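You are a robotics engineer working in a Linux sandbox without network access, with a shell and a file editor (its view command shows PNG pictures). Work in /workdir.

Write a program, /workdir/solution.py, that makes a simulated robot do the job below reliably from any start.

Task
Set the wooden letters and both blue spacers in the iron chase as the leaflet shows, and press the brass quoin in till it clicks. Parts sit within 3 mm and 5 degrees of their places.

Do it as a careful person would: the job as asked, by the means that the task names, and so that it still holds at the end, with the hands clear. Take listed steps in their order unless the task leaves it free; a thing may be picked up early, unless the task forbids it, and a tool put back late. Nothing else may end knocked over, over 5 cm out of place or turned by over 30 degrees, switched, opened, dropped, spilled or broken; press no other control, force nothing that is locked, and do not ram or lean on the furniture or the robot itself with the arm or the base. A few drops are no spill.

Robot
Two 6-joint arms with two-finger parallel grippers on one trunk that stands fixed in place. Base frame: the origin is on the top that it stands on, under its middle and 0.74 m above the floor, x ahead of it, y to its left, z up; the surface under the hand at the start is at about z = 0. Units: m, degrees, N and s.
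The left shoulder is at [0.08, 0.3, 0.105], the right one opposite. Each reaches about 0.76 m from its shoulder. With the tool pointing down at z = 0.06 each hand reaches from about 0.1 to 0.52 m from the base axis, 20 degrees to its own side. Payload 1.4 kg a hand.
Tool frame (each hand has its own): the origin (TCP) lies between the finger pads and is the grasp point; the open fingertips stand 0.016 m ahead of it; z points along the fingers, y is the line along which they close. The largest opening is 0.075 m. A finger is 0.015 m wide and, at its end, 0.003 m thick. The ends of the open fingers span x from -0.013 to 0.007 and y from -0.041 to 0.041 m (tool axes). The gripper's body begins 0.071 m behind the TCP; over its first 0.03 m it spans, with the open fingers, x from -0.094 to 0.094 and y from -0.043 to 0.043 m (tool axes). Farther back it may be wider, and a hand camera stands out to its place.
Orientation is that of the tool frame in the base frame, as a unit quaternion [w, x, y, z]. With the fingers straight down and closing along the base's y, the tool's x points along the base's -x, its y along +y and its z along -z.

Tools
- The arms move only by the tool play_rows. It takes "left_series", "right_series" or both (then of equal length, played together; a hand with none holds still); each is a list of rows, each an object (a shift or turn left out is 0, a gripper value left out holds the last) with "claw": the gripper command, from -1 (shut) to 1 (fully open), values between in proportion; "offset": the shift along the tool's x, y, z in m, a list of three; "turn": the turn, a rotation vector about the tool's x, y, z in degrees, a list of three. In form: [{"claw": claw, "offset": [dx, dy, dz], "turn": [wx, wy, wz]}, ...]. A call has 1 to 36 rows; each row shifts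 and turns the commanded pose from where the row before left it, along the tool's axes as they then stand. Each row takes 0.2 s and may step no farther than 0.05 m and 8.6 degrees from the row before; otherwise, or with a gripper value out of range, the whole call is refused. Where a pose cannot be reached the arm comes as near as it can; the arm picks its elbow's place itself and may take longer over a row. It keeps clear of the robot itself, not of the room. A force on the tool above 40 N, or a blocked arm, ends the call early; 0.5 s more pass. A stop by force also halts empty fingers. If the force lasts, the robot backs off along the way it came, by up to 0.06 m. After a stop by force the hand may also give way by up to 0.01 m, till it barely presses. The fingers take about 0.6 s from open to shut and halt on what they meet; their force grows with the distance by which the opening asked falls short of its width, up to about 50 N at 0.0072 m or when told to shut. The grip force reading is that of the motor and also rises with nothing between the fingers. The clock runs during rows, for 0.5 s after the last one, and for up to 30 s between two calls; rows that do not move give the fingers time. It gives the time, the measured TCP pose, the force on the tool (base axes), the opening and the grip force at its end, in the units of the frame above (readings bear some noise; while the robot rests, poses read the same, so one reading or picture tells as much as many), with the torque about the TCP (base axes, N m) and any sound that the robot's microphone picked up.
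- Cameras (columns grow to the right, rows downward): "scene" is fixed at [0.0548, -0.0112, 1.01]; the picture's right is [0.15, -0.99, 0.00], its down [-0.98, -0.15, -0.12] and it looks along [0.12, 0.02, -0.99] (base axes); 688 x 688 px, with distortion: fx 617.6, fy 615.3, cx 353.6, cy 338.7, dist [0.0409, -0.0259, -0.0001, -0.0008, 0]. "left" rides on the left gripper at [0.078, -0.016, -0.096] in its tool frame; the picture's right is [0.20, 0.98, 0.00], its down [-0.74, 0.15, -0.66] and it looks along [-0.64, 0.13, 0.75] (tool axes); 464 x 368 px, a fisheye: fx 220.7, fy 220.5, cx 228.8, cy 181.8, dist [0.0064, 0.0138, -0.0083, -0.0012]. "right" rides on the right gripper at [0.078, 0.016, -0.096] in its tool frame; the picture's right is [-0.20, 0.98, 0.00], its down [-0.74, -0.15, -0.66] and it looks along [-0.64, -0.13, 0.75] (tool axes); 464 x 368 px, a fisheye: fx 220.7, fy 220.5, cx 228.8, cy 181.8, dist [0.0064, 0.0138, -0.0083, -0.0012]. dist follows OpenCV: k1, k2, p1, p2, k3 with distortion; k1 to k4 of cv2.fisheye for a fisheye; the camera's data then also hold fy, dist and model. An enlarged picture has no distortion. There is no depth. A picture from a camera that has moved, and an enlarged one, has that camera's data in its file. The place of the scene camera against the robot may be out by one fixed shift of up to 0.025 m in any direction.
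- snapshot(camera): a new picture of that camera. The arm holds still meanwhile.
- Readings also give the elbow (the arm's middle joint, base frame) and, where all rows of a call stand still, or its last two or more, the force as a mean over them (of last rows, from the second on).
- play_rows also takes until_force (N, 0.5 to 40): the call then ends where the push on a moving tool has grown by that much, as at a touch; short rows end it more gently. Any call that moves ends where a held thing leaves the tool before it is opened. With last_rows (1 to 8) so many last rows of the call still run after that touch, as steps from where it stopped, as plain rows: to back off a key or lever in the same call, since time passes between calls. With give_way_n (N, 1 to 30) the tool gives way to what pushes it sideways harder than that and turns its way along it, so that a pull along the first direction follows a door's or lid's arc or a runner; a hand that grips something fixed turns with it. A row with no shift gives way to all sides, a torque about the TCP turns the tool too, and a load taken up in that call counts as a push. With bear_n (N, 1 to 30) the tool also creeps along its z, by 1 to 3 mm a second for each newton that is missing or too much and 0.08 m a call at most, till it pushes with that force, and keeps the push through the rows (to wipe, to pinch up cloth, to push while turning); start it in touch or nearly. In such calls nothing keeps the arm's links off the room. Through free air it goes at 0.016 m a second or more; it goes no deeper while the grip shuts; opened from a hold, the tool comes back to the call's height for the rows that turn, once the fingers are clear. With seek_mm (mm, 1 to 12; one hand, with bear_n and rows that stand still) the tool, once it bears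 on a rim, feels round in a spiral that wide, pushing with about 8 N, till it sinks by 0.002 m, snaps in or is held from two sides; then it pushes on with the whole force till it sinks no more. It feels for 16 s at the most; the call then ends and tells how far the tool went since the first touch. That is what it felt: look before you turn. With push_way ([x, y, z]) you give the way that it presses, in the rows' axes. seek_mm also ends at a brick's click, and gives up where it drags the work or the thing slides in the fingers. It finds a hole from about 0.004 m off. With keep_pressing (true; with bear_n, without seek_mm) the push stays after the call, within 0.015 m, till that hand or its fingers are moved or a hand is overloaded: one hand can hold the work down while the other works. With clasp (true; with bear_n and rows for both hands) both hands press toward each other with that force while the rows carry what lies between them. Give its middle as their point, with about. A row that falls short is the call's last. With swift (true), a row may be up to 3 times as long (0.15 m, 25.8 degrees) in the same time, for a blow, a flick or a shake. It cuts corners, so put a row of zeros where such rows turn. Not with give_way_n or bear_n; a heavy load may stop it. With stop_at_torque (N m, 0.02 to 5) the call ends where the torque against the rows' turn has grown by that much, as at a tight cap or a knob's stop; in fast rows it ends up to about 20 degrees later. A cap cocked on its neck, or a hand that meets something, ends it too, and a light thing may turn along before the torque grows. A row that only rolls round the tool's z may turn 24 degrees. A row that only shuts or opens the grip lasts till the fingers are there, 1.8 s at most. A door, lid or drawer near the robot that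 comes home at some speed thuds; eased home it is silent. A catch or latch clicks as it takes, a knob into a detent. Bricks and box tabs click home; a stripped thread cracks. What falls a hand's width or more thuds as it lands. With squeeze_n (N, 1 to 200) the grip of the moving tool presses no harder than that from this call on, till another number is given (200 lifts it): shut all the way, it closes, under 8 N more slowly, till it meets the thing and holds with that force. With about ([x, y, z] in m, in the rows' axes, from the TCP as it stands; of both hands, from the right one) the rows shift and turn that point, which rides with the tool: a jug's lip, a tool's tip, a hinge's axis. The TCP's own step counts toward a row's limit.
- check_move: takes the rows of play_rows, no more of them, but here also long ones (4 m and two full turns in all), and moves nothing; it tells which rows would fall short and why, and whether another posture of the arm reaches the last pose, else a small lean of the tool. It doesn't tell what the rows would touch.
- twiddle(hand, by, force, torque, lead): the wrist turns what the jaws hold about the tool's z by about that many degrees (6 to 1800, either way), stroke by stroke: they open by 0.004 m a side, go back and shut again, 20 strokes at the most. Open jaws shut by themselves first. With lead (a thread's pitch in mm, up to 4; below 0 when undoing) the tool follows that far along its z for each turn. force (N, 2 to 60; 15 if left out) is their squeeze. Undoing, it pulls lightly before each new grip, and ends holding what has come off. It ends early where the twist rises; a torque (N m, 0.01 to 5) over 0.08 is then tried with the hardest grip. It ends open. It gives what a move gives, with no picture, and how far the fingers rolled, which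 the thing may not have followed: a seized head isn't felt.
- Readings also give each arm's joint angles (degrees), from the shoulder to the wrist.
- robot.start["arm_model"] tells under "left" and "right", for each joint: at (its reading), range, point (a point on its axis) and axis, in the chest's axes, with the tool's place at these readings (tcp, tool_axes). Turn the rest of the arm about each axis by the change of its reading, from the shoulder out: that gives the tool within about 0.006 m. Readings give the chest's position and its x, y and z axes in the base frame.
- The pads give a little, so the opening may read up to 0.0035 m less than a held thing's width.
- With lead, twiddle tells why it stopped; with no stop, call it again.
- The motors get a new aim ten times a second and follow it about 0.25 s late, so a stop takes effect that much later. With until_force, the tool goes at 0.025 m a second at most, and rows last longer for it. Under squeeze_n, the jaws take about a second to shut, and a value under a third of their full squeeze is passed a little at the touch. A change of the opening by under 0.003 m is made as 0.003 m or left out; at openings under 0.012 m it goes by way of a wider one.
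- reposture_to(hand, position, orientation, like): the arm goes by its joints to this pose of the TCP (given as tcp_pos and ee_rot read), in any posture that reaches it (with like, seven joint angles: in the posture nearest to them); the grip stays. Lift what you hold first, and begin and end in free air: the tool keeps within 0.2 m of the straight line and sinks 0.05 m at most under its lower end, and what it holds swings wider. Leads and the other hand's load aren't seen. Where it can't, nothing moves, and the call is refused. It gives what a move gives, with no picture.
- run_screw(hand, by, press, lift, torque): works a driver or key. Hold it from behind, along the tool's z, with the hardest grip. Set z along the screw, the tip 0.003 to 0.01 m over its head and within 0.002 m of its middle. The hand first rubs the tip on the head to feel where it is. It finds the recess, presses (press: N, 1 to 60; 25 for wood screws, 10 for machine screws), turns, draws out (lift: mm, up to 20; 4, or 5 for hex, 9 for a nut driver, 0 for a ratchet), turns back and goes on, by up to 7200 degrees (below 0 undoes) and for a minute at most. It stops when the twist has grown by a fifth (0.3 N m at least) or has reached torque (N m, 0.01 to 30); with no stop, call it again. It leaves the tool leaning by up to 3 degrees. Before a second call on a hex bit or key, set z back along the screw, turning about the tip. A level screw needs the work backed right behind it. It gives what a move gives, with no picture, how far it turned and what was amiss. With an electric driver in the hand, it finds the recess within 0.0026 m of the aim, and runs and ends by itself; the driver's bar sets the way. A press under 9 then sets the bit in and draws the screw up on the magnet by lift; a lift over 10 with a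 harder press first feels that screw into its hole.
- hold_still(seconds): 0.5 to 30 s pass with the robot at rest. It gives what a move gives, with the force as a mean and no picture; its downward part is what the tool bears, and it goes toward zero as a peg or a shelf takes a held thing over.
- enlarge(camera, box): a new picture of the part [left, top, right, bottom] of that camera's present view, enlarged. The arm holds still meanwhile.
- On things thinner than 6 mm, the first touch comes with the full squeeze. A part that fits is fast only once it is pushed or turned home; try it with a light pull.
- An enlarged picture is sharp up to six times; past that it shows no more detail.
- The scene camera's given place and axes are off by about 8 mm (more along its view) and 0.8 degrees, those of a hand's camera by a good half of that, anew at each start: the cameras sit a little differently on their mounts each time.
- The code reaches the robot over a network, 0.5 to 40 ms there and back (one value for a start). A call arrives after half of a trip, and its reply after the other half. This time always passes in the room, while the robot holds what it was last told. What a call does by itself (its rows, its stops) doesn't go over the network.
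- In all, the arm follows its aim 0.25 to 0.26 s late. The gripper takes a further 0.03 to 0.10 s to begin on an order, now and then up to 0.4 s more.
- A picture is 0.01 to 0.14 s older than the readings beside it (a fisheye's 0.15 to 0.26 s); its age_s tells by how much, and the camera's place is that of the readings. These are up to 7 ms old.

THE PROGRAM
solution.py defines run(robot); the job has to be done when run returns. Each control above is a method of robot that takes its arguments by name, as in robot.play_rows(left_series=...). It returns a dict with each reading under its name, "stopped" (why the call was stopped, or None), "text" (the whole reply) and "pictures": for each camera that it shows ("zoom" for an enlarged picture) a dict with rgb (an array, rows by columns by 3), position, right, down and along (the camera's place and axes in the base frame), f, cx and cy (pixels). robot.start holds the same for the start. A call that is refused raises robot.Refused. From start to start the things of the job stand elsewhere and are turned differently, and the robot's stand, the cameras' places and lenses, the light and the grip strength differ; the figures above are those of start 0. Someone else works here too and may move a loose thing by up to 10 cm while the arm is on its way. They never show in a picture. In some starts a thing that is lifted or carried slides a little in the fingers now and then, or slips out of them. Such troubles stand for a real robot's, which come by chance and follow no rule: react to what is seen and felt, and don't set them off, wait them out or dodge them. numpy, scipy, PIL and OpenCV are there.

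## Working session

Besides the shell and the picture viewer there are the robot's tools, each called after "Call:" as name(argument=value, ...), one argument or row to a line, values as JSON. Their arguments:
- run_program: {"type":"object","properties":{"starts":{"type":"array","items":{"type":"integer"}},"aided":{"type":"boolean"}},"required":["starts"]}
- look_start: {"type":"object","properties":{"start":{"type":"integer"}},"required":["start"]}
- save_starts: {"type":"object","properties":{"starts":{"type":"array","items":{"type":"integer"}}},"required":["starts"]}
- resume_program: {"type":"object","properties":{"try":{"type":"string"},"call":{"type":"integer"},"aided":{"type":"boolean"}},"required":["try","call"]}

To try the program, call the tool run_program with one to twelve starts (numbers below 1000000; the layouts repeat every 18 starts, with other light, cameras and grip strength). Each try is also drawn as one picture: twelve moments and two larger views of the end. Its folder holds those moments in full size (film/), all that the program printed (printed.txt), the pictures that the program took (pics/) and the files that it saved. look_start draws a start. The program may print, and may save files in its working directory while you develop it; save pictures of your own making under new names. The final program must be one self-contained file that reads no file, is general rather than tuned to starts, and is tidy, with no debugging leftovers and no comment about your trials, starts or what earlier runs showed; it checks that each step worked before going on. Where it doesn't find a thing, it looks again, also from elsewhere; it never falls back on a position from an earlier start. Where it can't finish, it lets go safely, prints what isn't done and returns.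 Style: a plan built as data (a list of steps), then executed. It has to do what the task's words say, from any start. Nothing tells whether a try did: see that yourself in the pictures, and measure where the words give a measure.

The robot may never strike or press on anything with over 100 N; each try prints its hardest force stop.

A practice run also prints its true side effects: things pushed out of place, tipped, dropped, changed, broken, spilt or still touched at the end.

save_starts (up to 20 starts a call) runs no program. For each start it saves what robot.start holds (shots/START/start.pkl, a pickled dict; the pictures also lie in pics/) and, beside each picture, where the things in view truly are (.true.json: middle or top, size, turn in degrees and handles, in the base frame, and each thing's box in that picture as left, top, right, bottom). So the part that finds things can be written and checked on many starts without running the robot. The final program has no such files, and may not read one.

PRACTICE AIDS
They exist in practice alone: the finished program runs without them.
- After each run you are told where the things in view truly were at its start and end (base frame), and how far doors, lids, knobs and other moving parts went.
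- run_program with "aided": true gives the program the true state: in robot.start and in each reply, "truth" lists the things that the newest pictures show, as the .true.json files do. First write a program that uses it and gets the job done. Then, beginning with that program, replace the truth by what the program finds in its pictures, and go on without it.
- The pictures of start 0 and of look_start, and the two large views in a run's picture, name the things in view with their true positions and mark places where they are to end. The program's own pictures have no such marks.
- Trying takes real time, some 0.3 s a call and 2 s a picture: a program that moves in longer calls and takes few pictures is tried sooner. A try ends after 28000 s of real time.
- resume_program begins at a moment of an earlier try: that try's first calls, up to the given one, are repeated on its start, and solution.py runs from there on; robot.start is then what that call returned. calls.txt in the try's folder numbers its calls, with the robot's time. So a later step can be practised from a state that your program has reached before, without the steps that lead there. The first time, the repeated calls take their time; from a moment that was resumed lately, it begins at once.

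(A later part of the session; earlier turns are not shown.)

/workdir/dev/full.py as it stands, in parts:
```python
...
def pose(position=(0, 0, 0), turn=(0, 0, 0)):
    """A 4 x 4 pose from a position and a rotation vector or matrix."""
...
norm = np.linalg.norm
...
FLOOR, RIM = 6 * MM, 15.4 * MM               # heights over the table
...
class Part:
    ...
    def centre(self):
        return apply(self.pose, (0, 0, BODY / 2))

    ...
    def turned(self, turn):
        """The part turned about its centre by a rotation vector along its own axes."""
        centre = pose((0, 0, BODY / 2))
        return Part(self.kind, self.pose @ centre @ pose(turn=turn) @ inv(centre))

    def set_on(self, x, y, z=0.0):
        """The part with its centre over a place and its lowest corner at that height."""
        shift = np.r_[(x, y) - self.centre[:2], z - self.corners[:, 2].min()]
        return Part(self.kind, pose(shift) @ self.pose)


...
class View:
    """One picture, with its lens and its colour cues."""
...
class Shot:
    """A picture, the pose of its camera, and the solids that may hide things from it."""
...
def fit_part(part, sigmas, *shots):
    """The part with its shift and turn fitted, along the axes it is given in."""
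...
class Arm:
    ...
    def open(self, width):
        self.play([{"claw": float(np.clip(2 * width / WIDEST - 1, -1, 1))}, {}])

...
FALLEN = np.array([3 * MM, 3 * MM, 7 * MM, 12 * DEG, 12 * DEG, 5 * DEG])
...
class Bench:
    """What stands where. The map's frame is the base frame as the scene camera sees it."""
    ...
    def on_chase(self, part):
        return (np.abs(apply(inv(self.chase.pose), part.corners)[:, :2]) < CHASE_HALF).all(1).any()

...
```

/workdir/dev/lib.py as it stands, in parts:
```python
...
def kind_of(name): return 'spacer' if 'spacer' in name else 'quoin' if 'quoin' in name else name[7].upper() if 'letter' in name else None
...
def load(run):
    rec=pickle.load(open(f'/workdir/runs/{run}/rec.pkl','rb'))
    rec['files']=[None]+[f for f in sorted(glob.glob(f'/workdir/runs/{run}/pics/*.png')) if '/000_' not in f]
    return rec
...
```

View /workdir/pics/a.png

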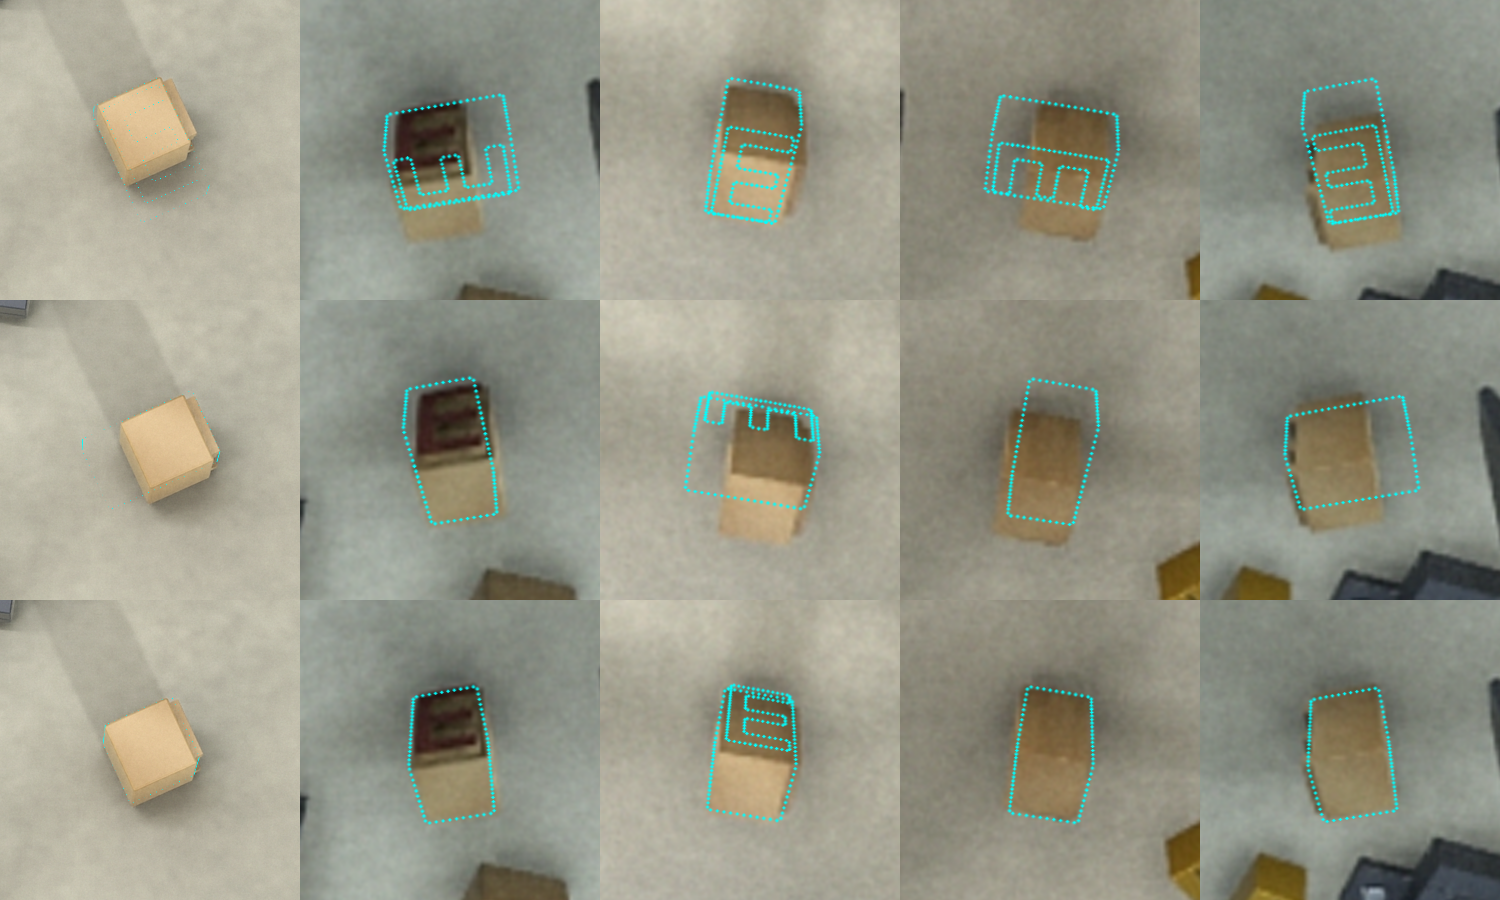

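```bash
cd /workdir; cat > dev/t39.py <<'E'
exec(open('dev/lib.py').read())
import os
runs=sys.argv[1:];out=[]
for run in runs:
    rec=load(run);last=None
    for i,e in enumerate(rec.get('exams',[])):
        G=[Part(*g) for g in e['guesses']]
        tr=min([t for t in e['truth'] if kind_of(t['name'])==G[0].kind] or [None],key=lambda t:t and norm(G[0].centre-e['shift']-t['centre']))
        if last is not None and norm(G[0].centre-last)<0.012 and tr and tr['centre']==lt:continue
        last=G[0].centre;lt=tr and tr['centre']
        shots=[Shot(View(p),c,s) for p,c,s in e['shots']]
        b=Bench(None);b.chase=Part('chase',e['chase']);t0=time.time();found=[]
        for g,flip,k in product(G,(0,np.pi),range(4)):
            p=g.turned((flip,0,0)).turned((0,k*np.pi/2,0)).set_on(*g.centre[:2],FLOOR*b.on_chase(g))
            found.append(fit_part(p,FALLEN,*shots))
        found.sort(key=rating,reverse=True)
        print(run,i,len(shots),G[0].kind,'tilt',tr and tr['tilt'],'t',round(time.time()-t0,1))
        for p in found[:3]:print('    ',round(p.match,2),round(p.paint,2),p.pose[2,:3].round(2),'tilt',round(np.degrees(np.arccos(p.pose[2,2]))),tr and (p.middle-e['shift']-tr['centre'])*1000,flush=True)
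E
(python3 dev/t39.py 026_start12 026_start13 026_start5 > /tmp/e1.txt & python3 dev/t39.py 026_start2 026_start7 026_start9 > /tmp/e2.txt; wait); cat /tmp/e1.txt /tmp/e2.txt
```

```text
026_start12 0 5 L tilt 87 t 4.2
     0.46 0.07 [-0.96 -0.27  0.1 ] tilt 84 [-0.07 -0.47  0.33]
     0.41 0.0 [ 0.89 -0.23 -0.39] tilt 113 [-0.27  1.16  0.33]
     0.41 0.0 [-0.4  -0.29 -0.87] tilt 150 [-0.86 -0.88  0.54]
026_start12 1 4 L tilt 90 t 3.4
     0.71 0.0 [-1.   -0.07  0.01] tilt 89 [-0.74  0.43  0.84]
     0.7 0.0 [-1.   -0.07  0.01] tilt 89 [-0.74  0.43  0.8 ]
     0.7 0.0 [1.   0.07 0.01] tilt 89 [-0.75  0.43  0.88]
026_start12 2 5 L tilt 180 t 4.1
     0.91 0.0 [ 0.01 -0.02 -1.  ] tilt 179 [-0.17 -0.21 -0.15]
     0.91 0.0 [-0.01  0.02 -1.  ] tilt 179 [-0.17 -0.21 -0.16]
     0.89 0.0 [-0.04 -0.02 -1.  ] tilt 177 [ 0.15 -0.59 -0.22]
026_start12 3 3 L tilt 90 t 2.6
     0.75 0.0 [-0.98 -0.06  0.18] tilt 80 [-0.57  0.05  0.53]
     0.75 0.0 [0.98 0.06 0.18] tilt 80 [-0.57  0.05  0.52]
     0.75 0.0 [0.98 0.06 0.18] tilt 80 [-0.57  0.05  0.54]
026_start12 4 3 A tilt 90 t 3.0
     0.74 0.33 [ 1.  0. -0.] tilt 90 [-0.37 -1.17 -0.69]
     0.74 0.32 [ 1.  0. -0.] tilt 90 [-0.37 -1.18 -0.68]
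     0.49 0.0 [ 0.39 -0.   -0.92] tilt 157 [ 1.5  -1.12 -0.89]
026_start12 5 3 A tilt 90 t 3.3
     0.24 0.0 [-0.89  0.13  0.44] tilt 64 [ -38.57 -432.02   -3.07]
     0.24 0.0 [ 0.89 -0.13  0.44] tilt 64 [ -38.6  -432.03   -3.16]
     0.15 0.0 [ 1.   -0.05 -0.04] tilt 92 [ -35.73 -434.97   -2.55]
026_start12 6 4 A tilt 90 t 3.9
     0.65 0.13 [ 1.   -0.01 -0.07] tilt 94 [ 0.85 -0.86  0.07]
     0.65 0.13 [ 1.   -0.01 -0.07] tilt 94 [ 0.85 -0.87  0.07]
     0.67 0.0 [1.   0.01 0.08] tilt 85 [-1.44  0.53  0.26]
026_start13 0 3 L tilt 0 t 2.3
     0.72 0.41 [-0.02 -0.01  1.  ] tilt 1 [-0.19  0.26 -0.88]
     0.71 0.41 [-0.02 -0.01  1.  ] tilt 1 [-0.2   0.26 -0.88]
     0.71 0.0 [-0.    0.04 -1.  ] tilt 178 [-0.39  0.33 -2.54]
026_start13 1 4 L tilt 90 t 3.4
     0.53 0.0 [ 0.95 -0.3   0.01] tilt 89 [ 0.25  0.6  -0.44]
     0.52 0.0 [ 0.95 -0.3   0.01] tilt 89 [ 0.25  0.61 -0.44]
     0.52 0.0 [-0.01  0.31 -0.95] tilt 162 [-0.24  2.25 -1.85]
026_start13 2 4 L tilt 95 t 3.4
     0.45 0.0 [-0.85  0.4  -0.34] tilt 110 [-0.6   0.98  1.16]
     0.45 0.0 [ 0.86 -0.38 -0.35] tilt 110 [-0.58  0.97  1.1 ]
     0.42 0.0 [-0.39 -0.31 -0.86] tilt 150 [-1.2  -0.97  1.19]
026_start13 3 4 L tilt 90 t 3.6
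     0.65 0.0 [ 0.18  0.03 -0.98] tilt 170 [-0.2   0.95 -0.46]
     0.65 0.0 [ 0.18  0.03 -0.98] tilt 170 [-0.19  0.95 -0.46]
     0.65 0.0 [-0.18 -0.03 -0.98] tilt 170 [-0.2   0.95 -0.47]
026_start5 0 4 E tilt 180 t 3.5
     0.96 0.0 [ 0.   -0.05 -1.  ] tilt 177 [-0.28  0.66 -0.38]
     0.95 0.0 [-0.    0.05 -1.  ] tilt 177 [-0.27  0.66 -0.41]
     0.95 0.0 [ 0.   -0.05 -1.  ] tilt 177 [-0.28  0.66 -0.37]
026_start5 1 5 E tilt 90 t 4.6
     0.79 0.43 [-0.  1. -0.] tilt 90 [ 1.18 -0.41 -0.34]
     0.73 0.14 [ 0. -1. -0.] tilt 90 [ 1.17 -0.41 -0.27]
     0.31 0.0 [-0.15 -0.19 -0.97] tilt 166 [-1.62  5.55 -8.15]
026_start2 0 5 A tilt 20 t 4.9
     0.74 0.41 [-0.16 -0.29  0.94] tilt 19 [-0.07 -1.09  0.31]
     0.74 0.41 [-0.16 -0.29  0.94] tilt 19 [-0.07 -1.09  0.32]
     0.6 0.0 [ 0.19 -0.31 -0.93] tilt 158 [-1.14 -1.18 -2.8 ]
026_start2 1 5 A tilt 90 t 4.9
     0.61 0.42 [-0.01 -1.   -0.02] tilt 91 [-0.17 -1.47  0.1 ]
     0.37 0.0 [ 0.26  0.9  -0.34] tilt 110 [ 3.77 -2.63 -5.07]
     0.36 0.0 [-0.26 -0.9  -0.35] tilt 110 [ 3.82 -2.67 -5.19]
026_start2 2 4 R tilt 154 t 4.1
     0.66 0.0 [ 0.48  0.07 -0.87] tilt 151 [-0.12 -0.    2.05]
     0.61 0.0 [-0.48 -0.07 -0.87] tilt 151 [ 0.03 -0.13  1.75]
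     0.59 0.0 [-0.48 -0.07 -0.87] tilt 151 [ 0.13 -0.2   1.57]
026_start2 3 5 R tilt 90 t 4.6
     0.59 0.0 [-0.05  0.11 -0.99] tilt 173 [-1.49 -2.32 -2.89]
     0.59 0.0 [ 0.05 -0.11 -0.99] tilt 173 [-1.47 -2.31 -3.  ]
     0.59 0.0 [-0.05  0.11 -0.99] tilt 173 [-1.49 -2.32 -2.89]
026_start2 4 3 F tilt 90 t 2.3
     0.59 0.37 [-1.   -0.03 -0.02] tilt 91 [ 0.98 -1.01 -0.6 ]
     0.58 0.35 [-1.   -0.03 -0.03] tilt 91 [ 0.97 -1.   -0.61]
     0.59 0.0 [ 1.   -0.04  0.02] tilt 89 [-0.36  2.05  1.41]
026_start7 0 4 E tilt 95 t 3.7
     0.51 0.26 [ 0.92 -0.34 -0.18] tilt 100 [0.17 1.09 1.6 ]
     0.47 0.23 [ 0.93 -0.33 -0.19] tilt 101 [0.15 1.14 1.58]
     0.48 0.0 [-0.27 -0.3  -0.92] tilt 156 [-0.75 -0.44  1.57]
026_start7 1 4 E tilt 90 t 3.8
     0.68 0.16 [1.   0.03 0.03] tilt 88 [-0.12  0.51 -0.06]
     0.68 0.15 [1.   0.03 0.03] tilt 88 [-0.11  0.52 -0.09]
     0.68 0.0 [ 1.   -0.03 -0.09] tilt 95 [-0.3   2.82  0.08]
026_start7 2 3 E tilt 90 t 2.8
     0.71 0.0 [-0.03 -0.03 -1.  ] tilt 177 [ 0.51  1.64 -1.67]
     0.71 0.0 [-0.03 -0.03 -1.  ] tilt 177 [ 0.51  1.63 -1.65]
     0.7 0.0 [1.   0.02 0.03] tilt 88 [ 0.1   0.21 -0.56]
026_start9 0 5 G tilt 39 t 5.3
     0.79 0.48 [-0.63  0.01  0.78] tilt 39 [ 0.24 -0.24 -0.54]
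     0.79 0.48 [-0.63  0.01  0.78] tilt 39 [ 0.24 -0.25 -0.52]
     0.79 0.47 [-0.63  0.01  0.78] tilt 39 [ 0.25 -0.2  -0.49]
026_start9 1 4 A tilt 90 t 4.2
     0.78 0.39 [-0.02 -1.    0.  ] tilt 90 [-0.76 -0.45 -0.48]
     0.7 -0.32 [0.   1.   0.01] tilt 89 [-0.94 -0.58 -0.8 ]
     0.33 0.0 [ 0.99 -0.15 -0.01] tilt 90 [-2.49  4.43  0.37]
026_start9 2 5 A tilt 90 t 5.3
     0.8 0.35 [ 0.01 -1.   -0.01] tilt 91 [-0.65 -0.32 -0.32]
     0.7 -0.38 [-0.01  1.   -0.01] tilt 91 [-0.71 -0.33 -0.11]
     0.31 0.0 [-0.1  -0.04 -0.99] tilt 174 [-0.76 -0.66  1.35]
026_start9 3 4 A tilt 30 t 4.6
     0.66 0.22 [0.   0.44 0.9 ] tilt 26 [-0.25  0.71 -0.59]
     0.43 0.0 [-0.01 -0.07 -1.  ] tilt 176 [ 1.39  0.7  -4.07]
     0.43 0.0 [-0.    0.89 -0.46] tilt 118 [ 2.64  0.69 -3.59]
026_start9 4 5 R tilt 90 t 5.1
     0.46 0.0 [ 0.01  0.6  -0.8 ] tilt 143 [ 0.15  1.59 -1.41]
     0.39 0.0 [ 0.02 -0.72 -0.69] tilt 134 [ 1.58  1.4  -1.84]
     0.35 0.0 [ 0.06 -0.06 -1.  ] tilt 175 [ 1.81  0.63 -3.05]
026_start9 5 4 R tilt 90 t 4.1
     0.74 0.0 [-0.   -1.    0.05] tilt 87 [-1.21 -1.34 -1.46]
     0.74 0.0 [0.   1.   0.05] tilt 87 [-1.21 -1.34 -1.46]
     0.43 0.0 [-0.93  0.36  0.11] tilt 84 [-2.41 -0.74  0.11]
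026_start9 6 5 R tilt 90 t 5.3
     0.74 0.32 [-0.02  1.   -0.01] tilt 91 [-0.28 -0.26 -1.01]
     0.27 0.0 [-0.05 -0.1  -0.99] tilt 174 [-0.9  -0.01  0.11]
     0.26 0.0 [-0.04 -0.26 -0.96] tilt 164 [-0.74  0.5  -0.96]
```

```bash
cd /workdir && wc -l src/*.py && cat build.sh && cat src/a_geometry.py src/b_shapes.py
```

```text
   69 src/a_geometry.py
  242 src/b_shapes.py
  239 src/c_vision.py
  233 src/d_arm.py
  272 src/e_bench.py
  242 src/f_plan.py
  349 src/g_job.py
 1646 total
#!/bin/bash
# ./build.sh [dev [inject-file]]
cd /workdir
if [ "$1" = dev ]; then
  cat src/[a-y]_*.py > dev/full.py
  cat dev/full.py dev/z_debug.py $2 > solution.py
else cat src/[a-y]_*.py > solution.py; fi
python3 -c "exec(open('solution.py').read())"
"""Sets FRAGILE in the iron chase, as the leaflet shows, and locks it with the quoin."""
from dataclasses import dataclass, replace
from functools import partial
from itertools import product

import cv2
import numpy as np
from scipy.spatial.transform import Rotation

MM = 0.001
DEG = np.pi / 180
UP = np.array([0.0, 0.0, 1.0])


# ------------------------------------------------------------------ poses

def pose(position=(0, 0, 0), turn=(0, 0, 0)):
    """A 4 x 4 pose from a position and a rotation vector or matrix."""
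    turn = np.asarray(turn, float)
    T = np.eye(4)
    T[:3, :3] = turn if turn.ndim == 2 else cv2.Rodrigues(turn)[0]
    T[:3, 3] = position
    return T


def flat(x, y, yaw, z=0.0):
    return pose((x, y, z), (0, 0, yaw))


def nudge(v):
    """The pose of six numbers: a shift, then a rotation vector."""
    return pose(v[:3], v[3:6])


def inv(T):
    return pose(-T[:3, :3].T @ T[:3, 3], T[:3, :3].T)


def apply(T, points):
    return np.asarray(points, float) @ T[:3, :3].T + T[:3, 3]


def rotvec(R):
    return Rotation.from_matrix(R[:3, :3]).as_rotvec()


def gap(A, B):
    """Shift and turn from pose A to pose B, along the axes they are given in."""
    return np.r_[B[:3, 3] - A[:3, 3], rotvec(B[:3, :3] @ A[:3, :3].T)]


def yaw_of(T):
    return np.arctan2(T[1, 0] - T[0, 1], T[0, 0] + T[1, 1])


def raised(T, height):
    return pose((0, 0, height)) @ T


def wrap(angle):
    return (angle + np.pi) % (2 * np.pi) - np.pi


def spread(*sigmas):
    return np.diag(np.square(np.hstack(sigmas)))


norm = np.linalg.norm


# ------------------------------------------------------------------ what the things look like

LIGHT, RED, WARM = range(3)                  # the colour cues that edges are sought in
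LENGTH, BODY, RELIEF = 36 * MM, 20 * MM, 2.8 * MM
CHASE_HALF = np.array([120.9, 30.3]) * MM    # outside, half length and half width
WELL_HALF = np.array([108.9, 18.3]) * MM     # inside
FLOOR, RIM = 6 * MM, 15.4 * MM               # heights over the table
TIP = 16 * MM                                # fingertips ahead of the TCP

ROW = ["spacer", "E", "L", "I", "G", "A", "R", "F", "spacer", "quoin"]     # as the leaflet shows it

# Outlines of the mirrored letters in mm, x and y in turn; a second list is a hole.
GLYPHS = {
    "E": [[-8.3, 15.4, -8.3, 10.5, 4.4, 10.5, 4.4, 2.7, -7.4, 2.7, -7.4, -2.3, 4.4, -2.3,
           4.4, -10.5, -9.1, -10.5, -9.1, -15.4, 9.1, -15.4, 9.1, 15.4]],
    "L": [[8.1, 15.4, 3.5, 15.4, 3.5, -10.5, -8.1, -10.5, -8.1, -15.4, 8.1, -15.4]],
    "I": [[-3.4, 15.4, -3.4, -15.4, 3.4, -15.4, 3.4, 15.4]],
    "G": [[-2.3, 15.4, -5.0, 14.8, -8.2, 13.0, -10.1, 10.7, -11.3, 7.8, -6.9, 6.1, -4.7, 9.2,
           -2.2, 10.4, 1.0, 10.5, 3.9, 9.1, 5.9, 6.3, 6.7, 3.5, 6.9, -1.9, 6.1, -5.7, 4.4, -8.6,
           2.0, -10.2, -1.6, -10.6, -4.3, -10.0, -7.2, -8.1, -7.2, -3.8, -1.5, -3.8, -1.5, 0.7,
           -11.9, 0.7, -11.9, -10.2, -10.1, -12.1, -6.3, -14.3, -2.8, -15.3, 1.3, -15.4,
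           3.8, -14.9, 7.4, -12.9, 9.8, -9.8, 10.9, -7.3, 11.7, -3.4, 11.9, 0.3, 11.3, 6.1,
           9.1, 10.9, 7.0, 13.1, 4.4, 14.6, 1.0, 15.4]],
    "A": [[-3.1, 15.4, -12.8, -15.4, -7.5, -15.4, -5.1, -7.6, 5.1, -7.6, 7.5, -15.4,
           12.8, -15.4, 3.1, 15.4], [0.0, 10.2, 3.7, -2.6, -3.7, -2.6]],
    "R": [[-5.7, 14.5, -8.7, 11.8, -9.7, 9.1, -10.0, 6.2, -9.6, 3.1, -7.4, -0.9, -4.8, -2.6,
           -11.0, -15.4, -5.5, -15.4, -0.1, -3.7, 5.9, -3.7, 5.9, -15.4, 10.7, -15.4, 10.7, 15.4,
           -2.8, 15.4], [-4.2, 9.1, -1.4, 10.5, 5.8, 10.5, 5.8, 1.3, -1.5, 1.3, -3.4, 2.0,
                         -4.7, 3.7, -5.0, 6.5]],
    "F": [[-7.4, 15.4, -7.4, 10.5, 3.1, 10.5, 3.1, 0.9, -7.1, 0.9, -7.1, -4.1, 3.1, -4.1,
           3.1, -15.4, 7.4, -15.4, 7.4, 15.4]],
}
WIDTHS = {"spacer": 22.0 * MM, "quoin": 20.0 * MM, "E": 21.7 * MM, "L": 19.7 * MM, "I": 11.8 * MM,
          "G": 27.2 * MM, "A": 29.4 * MM, "R": 25.2 * MM, "F": 18.3 * MM}
PLACES = [sum(WIDTHS[k] for k in ROW[:i]) + WIDTHS[kind] / 2 - WELL_HALF[0] for i, kind in enumerate(ROW)]


class Edges:
    """Points on edges. Each row: place, step along the edge, the normals of its two faces,
    the way out of the shape, a cue and that cue's contrast (inside less outside)."""

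    def __init__(self, rows):
        self.rows = np.asarray(rows, float).reshape(-1, 17)
        self.at, self.step, self.face_a, self.face_b, self.out = np.split(self.rows[:, :15], 5, 1)
        self.cue, self.contrast = self.rows[:, 15].astype(int), self.rows[:, 16]
        self.painted = (self.face_a == self.face_b).all(1)

    def __len__(self):
        return len(self.rows)

    def __getitem__(self, which):
        return Edges(self.rows[which])

    def moved(self, T):
        rows = self.rows.copy()
        rows[:, :15] = (rows[:, :15].reshape(-1, 3) @ T[:3, :3].T).reshape(-1, 15)
        rows[:, :3] += T[:3, 3]
        return Edges(rows)


def joined(edge_sets):
    return Edges(np.vstack([np.empty((0, 17))] + [e.rows for e in edge_sets]))


def line_edges(a, b, face_a, face_b, out, look, pitch):
    count = max(1, round(norm(b - a) / pitch))
    step = (b - a) / count
    return Edges([np.r_[a + (i + 0.5) * step, step, face_a, face_b, out, look] for i in range(count)])


def solid_moved(solid, T, grown=0.0):
    """A convex solid is a list of planes: outward normal, then distance."""
    normals = solid[:, :3] @ T[:3, :3].T
    return np.c_[normals, solid[:, 3] + normals @ T[:3, 3] + grown]


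@dataclass
class Shape:
    edges: Edges
    solids: list

    def moved(self, T, grown=0.0):
        return Shape(self.edges.moved(T), [solid_moved(solid, T, grown) for solid in self.solids])

    def __add__(self, other):
        return Shape(joined([self.edges, other.edges]), self.solids + other.solids)


NOTHING = Shape(joined([]), [])


def frustum(foot, head, look=(LIGHT, -0.5), pitch=2 * MM):
    """The body between two level rectangles, each given as (x from, x to, y from, y to, z)."""
    corners = np.array([[[r[i], r[2 + j], r[4]] for i, j in np.ndindex(2, 2)] for r in (foot, head)])
    corners = corners.reshape(2, 2, 2, 3)
    planes, sets = np.zeros((3, 2, 4)), []
    for axis, side in np.ndindex(3, 2):
        a, b, c, d = corners.take(side, axis).reshape(4, 3)
        normal = np.cross(d - a, c - b)
        normal *= np.sign(normal @ (a - corners.mean((0, 1, 2)))) / norm(normal)
        planes[axis, side] = *normal, normal @ a
    for (i, j), (side_i, side_j) in product([(0, 1), (0, 2), (1, 2)], np.ndindex(2, 2)):
        face_a, face_b = planes[i, side_i, :3], planes[j, side_j, :3]
        sets.append(line_edges(*corners.take(side_j, j).take(side_i, i), face_a, face_b,
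                               face_a + face_b, look, pitch))
    return Shape(joined(sets), [planes.reshape(6, 4)])


def box(low, high, *how):
    span = low[0], high[0], low[1], high[1]
    return frustum((*span, low[2]), (*span, high[2]), *how)


def paint(outline, z, look, pitch=1.5 * MM):
    """A level outline that runs anticlockwise round the paint."""
    corners = np.c_[outline, np.full(len(outline), z)]
    return Shape(joined(line_edges(a, b, UP, UP, np.cross(b - a, UP) / norm(b - a), look, pitch)
                        for a, b in zip(corners, np.roll(corners, -1, 0))), [])


def rectangle(half_x, half_y):
    return np.array([[-1, -1], [1, -1], [1, 1], [-1, 1]]) * [half_x, half_y]


def part_shape(kind):
    """A part's frame stands in the middle of its foot; y points to the top of the letter."""
    half = np.array([WIDTHS[kind], LENGTH]) / 2 - 0.2 * MM     # the edges are rounded
    look = {"spacer": (WARM, -0.5), "quoin": (WARM, 0.4)}.get(kind, (WARM, 0.2))
    shape = box((*-half, 0), (*half, BODY), look)
    if kind == "quoin":
        shape += paint(rectangle(0.8 * MM, 16 * MM), BODY, (LIGHT, -0.4))
    for outline in GLYPHS.get(kind, []):
        shape += paint(np.reshape(outline, (-1, 2)) * MM, BODY + RELIEF, (RED, 0.3))
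    return shape


def chase_shape():
    """The chase's frame stands in its middle; x runs from the first spacer to the quoin.
    The edges of its foot are left out, as they are lost in its shadow."""
    (a, b), (c, d), iron = CHASE_HALF, WELL_HALF, (LIGHT, -0.4)
    circle = np.linspace(0, 2 * np.pi, 12, endpoint=False)
    bolt = np.c_[np.cos(circle), np.sin(circle)] * 4.4 * MM + [a + 12 * MM, 0]
    half = box((a - 5 * MM, -12 * MM, 0), (a + 22 * MM, 12 * MM, 5.2 * MM), iron)
    half += paint(bolt, 8.2 * MM, (LIGHT, 0.4))
    half.solids += box((-a, d, 0), (a, b, RIM)).solids + box((c, -b, 0), (a, b, RIM)).solids
    shape = (half + half.moved(flat(0, 0, np.pi))
             + Shape(box((-a, -b, 0), (a, b, RIM), iron, 3 * MM).edges, box((-a, -b, 0), (a, b, FLOOR)).solids)
             + paint(rectangle(a, b), RIM, (WARM, -0.12), 6 * MM)
             + paint(rectangle(c + 1.2 * MM, d + 1.2 * MM), RIM, (LIGHT, -0.15), 4 * MM))
    return Shape(shape.edges[shape.edges.at[:, 2] > 5 * MM], shape.solids)


# Cuts through one finger of the shut gripper, in the tool frame: x from, x to, y from, y to, z.
FINGER_CUTS = np.array([[-4.7, 7.0, -0.3, 2.8, 16.0], [-29.9, 6.9, 1.0, 7.5, -10.6],
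                        [-47.1, 7.4, 2.0, 16.1, -32.0], [-70.0, 8.0, 2.0, 32.0, -71.0]]) * MM


def finger_shape(side):
    cuts = FINGER_CUTS * [1, 1, side, side, 1]
    shape = sum((frustum(a, b, pitch=1.3 * MM) for a, b in zip(cuts, cuts[1:])), NOTHING)
    edges = shape.edges
    lengthwise = (edges.step[:, 2] != 0) & (edges.at[:, 2] > cuts[2, 4])
    return Shape(edges[lengthwise | (edges.at[:, 2] > TIP - 0.1 * MM)], shape.solids)


SHAPES = {kind: part_shape(kind) for kind in WIDTHS} | {"chase": chase_shape()}
FINGERS = {side: finger_shape(side) for side in (1, -1)}
ONE_WAY = set(GLYPHS) - {"I"}                # these don't look the same after half a turn
HOUSING = box((-0.094, -0.06, -0.17), (0.012, 0.06, -0.066))


def gripper_shape(opening):
    """The fingers, and the housing as a thing that hides others."""
    return sum((finger.moved(pose((0, side * opening / 2, 0))) for side, finger in FINGERS.items()),
               Shape(NOTHING.edges, HOUSING.solids))


def finger_points():
    cuts = [[np.interp(-z, -FINGER_CUTS[:, 4], column) for column in FINGER_CUTS.T]
            for z in TIP - np.r_[0:40:3, 55, 70] * MM]
    return np.array([(x, y, z) for x0, x1, y0, y1, z in cuts for y in (y0, y1)
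                     for x in np.linspace(x0, x1, 2 + int((x1 - x0) / (4 * MM)))])


FINGER_POINTS = finger_points()
BODY_CUTS = [(-0.094, -0.05, 0.05, -0.048), (-0.094, 0.01, 0.05, -0.071),   # x from, x to, half width, z
             (0.01, 0.094, 0.03, -0.092), (-0.115, 0.112, 0.04, -0.125),
             (-0.115, 0.04, 0.04, -0.17), (-0.05, 0.05, 0.05, -0.27)]
BODY_POINTS = np.array([(x, y, z) for x0, x1, half, z in BODY_CUTS
                        for x in np.linspace(x0, x1, 7) for y in np.linspace(-half, half, 7)])


def gripper_points(opening):
    """Points all over the gripper, to check what it would touch."""
    finger = FINGER_POINTS + (0, opening / 2, 0)
    return np.vstack([finger, finger * (1, -1, 1), BODY_POINTS])


@dataclass(eq=False)
class Part:
    kind: str
    pose: np.ndarray
    match: float = 1.0      # how well its edges and its paint fitted the pictures it was last seen in
    paint: float = 0.0

    @property
    def shape(self):
        return SHAPES[self.kind].moved(self.pose)

    @property
    def size(self):
        return np.array([WIDTHS[self.kind], LENGTH, BODY])

    @property
    def centre(self):
        return apply(self.pose, (0, 0, BODY / 2))

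    @property
    def corners(self):
        top = BODY + RELIEF * (self.kind in GLYPHS)
        return apply(self.pose, [(*xy, z) for xy in rectangle(*self.size[:2] / 2) for z in (0, top)])

    @property
    def upright(self):
        return self.pose[2, 2] > 0.99

    def turned(self, turn):
        """The part turned about its centre by a rotation vector along its own axes."""
        centre = pose((0, 0, BODY / 2))
        return Part(self.kind, self.pose @ centre @ pose(turn=turn) @ inv(centre))

    def set_on(self, x, y, z=0.0):
        """The part with its centre over a place and its lowest corner at that height."""
        shift = np.r_[(x, y) - self.centre[:2], z - self.corners[:, 2].min()]
        return Part(self.kind, pose(shift) @ self.pose)


def rests(kind):
    """The ways a part can lie: upright, on a side, on an end, on the other side and end, and face down."""
    turns = np.array([(0, 0, 0), (0, 90, 0), (90, 0, 0), (0, -90, 0), (-90, 0, 0), (180, 0, 0)]) * DEG
    return [Part(kind, np.eye(4)).turned(turn).set_on(0, 0) for turn in turns]
```

```bash
cd /workdir && cat src/c_vision.py
```

```text
# ------------------------------------------------------------------ fitting shapes to pictures

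BLEED = 0.6     # a colour spreads into a darker neighbour by so many pixels for each e-fold of brightness


def sample(image, uv):
    """The image's values at pixel positions of any shape (..., 2)."""
    points = uv.reshape(-1, 2).astype(np.float32)
    padded = np.zeros((-(-len(points) // 1024) * 1024, 2), np.float32)
    padded[:len(points)] = points
    values = cv2.remap(image, padded.reshape(-1, 1024, 2), None, cv2.INTER_LINEAR,
                       borderMode=cv2.BORDER_REPLICATE)
    return values.reshape(len(padded), -1)[:len(points)].reshape(*uv.shape[:-1], -1)


class View:
    """One picture, with its lens and its colour cues."""

    def __init__(self, picture):
        self.picture = picture
        self.rgb = np.ascontiguousarray(picture["rgb"])
        self.size = np.array(self.rgb.shape[1::-1])
        self.f = np.array([picture["f"], picture.get("fy", picture["f"])])
        self.centre = np.array([picture["cx"], picture["cy"]])
        axes = np.column_stack([picture[axis] for axis in ("right", "down", "along")])
        self.given = pose(picture["position"], Rotation.from_matrix(axes).as_matrix())
        soft = cv2.GaussianBlur(self.rgb.astype(np.float32), (0, 0), 0.7) + 12
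        r, g, b = np.log(soft).transpose(2, 0, 1)
        grey = soft.mean(2)
        self.cues = np.dstack([grey / cv2.GaussianBlur(grey, (0, 0), 12), r - 1.6 * g + 0.6 * b, r - b])
        self.slopes = {}

    def project(self, points):
        """Pixels of points in the camera's frame."""
        xy, z = points[:, :2], np.maximum(points[:, 2:], 1e-4)
        model, k = self.picture.get("model"), self.picture.get("dist")
        if model == "fisheye":
            r = np.maximum(norm(xy, axis=1, keepdims=True), 1e-9)
            angle = np.arctan2(r, z)
            xy = xy / r * angle * np.polyval([*k[::-1], 1], angle ** 2)
        elif model:
            r2 = np.minimum(np.square(xy / z).sum(1, keepdims=True), 1)
            xy = xy / z * np.polyval([k[4], k[1], k[0], 1], r2)
        else:
            xy = xy / z
        return xy * self.f + self.centre

    def covers(self, points, margin=4):
        uv = self.project(points)
        return (((uv > margin) & (uv < self.size - 1 - margin)).all(1)
                & (points[:, 2] > 0.52 * norm(points, axis=1)))

    def slope(self, blur):
        """Steps in each cue across columns and rows, as seen under a blur."""
        if blur not in self.slopes:
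            soft = cv2.GaussianBlur(self.cues, (0, 0), blur)
            self.slopes[blur] = [np.dstack(np.gradient(soft[..., cue])[::-1]) * np.float32(2.5 * blur + 1)
                                 for cue in range(3)]
        return self.slopes[blur]


def hidden(points, eye, solids):
    """Which of the points have one of the solids between them and the eye."""
    blocked = np.zeros(len(points), bool)
    for solid in solids:
        rate = (points - eye) @ solid[:, :3].T
        t = (solid[:, 3] - solid[:, :3] @ eye) / np.where(np.abs(rate) < 1e-12, 1e-12, rate)
        enter = np.where(rate < 0, t, 0).max(1)
        blocked |= enter < np.where(rate < 0, 1, t).min(1, initial=1)
    return blocked


@dataclass
class Shot:
    """A picture, the pose of its camera, and the solids that may hide things from it."""
    view: View
    camera: np.ndarray
    solids: tuple = ()

    def behind(self, things):
        return replace(self, solids=(*self.solids, *(solid for thing in things for solid in thing.shape.solids)))

    def pixels(self, points):
        return self.view.project(apply(inv(self.camera), points))

    def shows(self, shape):
        """Which of the shape's edge points are paint or silhouette that the camera can see."""
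        edges, eye = shape.edges, self.camera[:3, 3]
        ray = eye - edges.at
        ray /= norm(ray, axis=1, keepdims=True)
        a, b = (edges.face_a * ray).sum(1), (edges.face_b * ray).sum(1)
        seen = np.where(edges.painted, a > 0.25, a * b < 0) & self.view.covers(apply(inv(self.camera), edges.at))
        beside = edges.at[seen] + edges.out[seen] * 0.7 * MM + ray[seen] * MM
        seen[seen] = ~hidden(beside, eye, [*shape.solids, *self.solids])
        return seen


@dataclass
class Sight:
    """Edges that a picture should show. place(x) takes them into its camera's frame."""
    view: View
    edges: Edges
    place: callable

    def linearised(self, x):
        """Pixels of the edge points, their outward normals, weights and change with each number."""
        view, edges, T = self.view, self.edges, self.place(x)
        uv = view.project(apply(T, edges.at))
        along = view.project(apply(T, edges.at + edges.step)) - uv
        length = np.maximum(norm(along, axis=1), 1e-6)
        normal = along[:, ::-1] * [1, -1] / length[:, None]
        outward = view.project(apply(T, edges.at + edges.out * 1e-4)) - uv
        normal *= np.sign((normal * outward).sum(1))[:, None]
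        change = np.stack([(view.project(apply(self.place(x + d), edges.at)) - uv) / 1e-5
                           for d in np.eye(len(x)) * 1e-5], 2)
        return uv, normal, np.minimum(length / 3, 1), change

    def doubt(self, x, cov):
        """By how many pixels the edges may be off."""
        _, normal, _, change = self.linearised(x)
        across = np.einsum("nu,nuk->nk", normal, change)
        return np.sqrt(np.einsum("nk,kl,nl->n", across, cov, across).mean())

    def scores(self, x, steps, blur):
        """How well the edges lie on those of the blurred picture after each of many steps from x."""
        edges, (uv, normal, weight, change) = self.edges, self.linearised(x)
        slope, score = self.view.slope(int(np.clip(2 ** round(np.log2(blur)), 1, 8))), np.zeros(len(steps))
        for cue in np.unique(edges.cue):
            k = edges.cue == cue
            found = sample(slope[cue], uv[k] + np.moveaxis(change[k] @ steps.T, 2, 0))
            score += np.clip(-(found * normal[k]).sum(2) / edges.contrast[k], -0.2, 1) @ weight[k]
        return score / weight.sum()

    def measure(self, x, reach):
        """For each edge point: how many pixels off the picture has its edge, how clear that is,
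        the point's weight, and how it moves across its edge with each number."""
        edges, (uv, normal, weight, change) = self.edges, self.linearised(x)
        each, offsets = np.arange(len(edges)), np.arange(-2 * reach - 2, 2 * reach + 2.5) / 2
        profiles = sample(self.view.cues, uv[:, None] + normal[:, None] * offsets[:, None])
        profile, light = profiles[each, :, edges.cue], profiles[..., LIGHT]
        step = (profile[:, :-4] - profile[:, 4:]) * 1.5 / edges.contrast[:, None]
        offsets = offsets[2:-2]
        peak = (step[:, 1:-1] >= step[:, :-2]) & (step[:, 1:-1] > step[:, 2:])
        appeal = peak * np.clip(step[:, 1:-1], 0, 2) * np.exp(-(offsets[1:-1] / reach) ** 2)
        k = appeal.argmax(1) + 1
        before, top, after = step[each, k - 1], step[each, k], step[each, k + 1]
        found = offsets[k] + np.clip(0.25 * (after - before) / np.maximum(2 * top - before - after, 1e-6), -1, 1)
        found -= BLEED * np.log(light[each, k - 1] / light[each, k + 5]) * (edges.cue != LIGHT)
        strength = np.clip((top - 0.25) / 0.5, 0, 1) * (appeal.max(1) > 0)
        return found, strength, weight, np.einsum("nu,nuk->nk", normal, change)


@dataclass
class Fit:
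    x: np.ndarray
    cov: np.ndarray
    match: float = 0.0      # the share of the edges that lie on edges of the pictures
    paint: float = 0.0      # above 0 where paint shows as it should, below 0 where it is missing


def search(sights, cov, count=1500):
    """Finds the edges from far off: ever tighter random guesses on ever sharper pictures."""
    rng = np.random.default_rng(0)
    sights = [replace(sight, edges=sight.edges[rng.permutation(len(sight.edges))[:220]]) for sight in sights]
    x, scatter, information = np.zeros(len(cov)), cov * 1.5, np.linalg.inv(cov)
    for _ in range(9):
        doubts = [sight.doubt(x, scatter) for sight in sights]
        if max(doubts) < 1.2:
            break
        steps = rng.multivariate_normal(x * 0, scatter, count, check_valid="ignore")
        steps[0] = 0
        guesses = x + steps
        score = np.mean([sight.scores(x, steps, doubt / 3) for sight, doubt in zip(sights, doubts)], 0)
        score -= 0.004 * np.einsum("gk,kl,gl->g", guesses, information, guesses)
        best = guesses[np.argsort(-score)[:count // 50]]
        x = best[0]
        scatter = (best - x).T @ (best - x) / len(best) * 0.7 + 0.03 * scatter
    return x


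def refine(sights, cov, x):
    """Draws the edges onto the nearest ones in the pictures, paying no heed to stray points."""
    prior = np.linalg.inv(cov)
    for reach in 6, 4, 3, 2, 1.5, 1.5:
        found, strength, weight, across = map(np.concatenate, zip(*(sight.measure(x, reach) for sight in sights)))
        dx = x * 0
        for _ in range(4):
            weighted = across.T * (weight * strength / (1 + ((found - across @ dx) / (0.5 * reach)) ** 2) ** 2)
            information = weighted @ across + prior
            dx = np.linalg.solve(information, weighted @ found - prior @ x)
        x = x + dx
    match = strength * (np.abs(found - across @ dx) < 1)
    painted = weight * np.concatenate([sight.edges.painted for sight in sights])
    return Fit(x, np.linalg.inv(information), match @ weight / weight.sum(),
               (match - 0.5) @ painted / (painted.sum() + 3))


def fit(sights_at, cov):
    """Fits numbers x, whose prior is (0, cov), to pictures. sights_at(x) tells what these should show."""
    result = Fit(np.zeros(len(cov)), cov)
    for rough in True, False:
        sights = [sight for sight in sights_at(result.x) if len(sight.edges) >= 8]
        if not sights:
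            return Fit(result.x * 0, cov)
        result = refine(sights, cov, search(sights, cov) if rough else result.x)
    return result


def fit_part(part, sigmas, *shots):
    """The part with its shift and turn fitted, along the axes it is given in."""
    shape, centre = SHAPES[part.kind], pose(part.centre)
    free = np.diag(sigmas)[:, np.nonzero(sigmas)[0]]

    def placed(camera, x):
        return inv(camera) @ centre @ nudge(free @ x) @ inv(centre) @ part.pose

    def sights_at(x):
        moved = shape.moved(placed(np.eye(4), x))
        return [Sight(shot.view, shape.edges[shot.shows(moved)], partial(placed, shot.camera)) for shot in shots]

    result = fit(sights_at, np.eye(free.shape[1]))
    return Part(part.kind, placed(np.eye(4), result.x), result.match, result.paint)


def sweep(shot, part, radius):
    """Tries a part at every yaw near its place. Gives it as it fits best."""
    shape, centre, best = SHAPES[part.kind], pose(part.centre), (-1.0, part)
    shifts = np.mgrid[-radius:radius + 1e-6:1.5 * MM, -radius:radius + 1e-6:1.5 * MM].reshape(2, -1).T
    blur = shot.view.f[0] * MM / norm(shot.camera[:3, 3] - part.centre)
    for yaw in np.arange(0, 360 if part.kind in ONE_WAY and part.upright else 180, 7.5) * DEG:
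        T = centre @ flat(0, 0, yaw) @ inv(centre) @ part.pose
        edges = shape.edges[shot.shows(shape.moved(T))]
        if len(edges) > 20:
            sight = Sight(shot.view, edges, lambda x: inv(shot.camera) @ pose((*x, 0)) @ T)
            score = sight.scores(np.zeros(2), shifts, blur)
            if score.max() > best[0]:
                best = score.max(), Part(part.kind, pose((*shifts[score.argmax()], 0)) @ T)
    return best[1]
```

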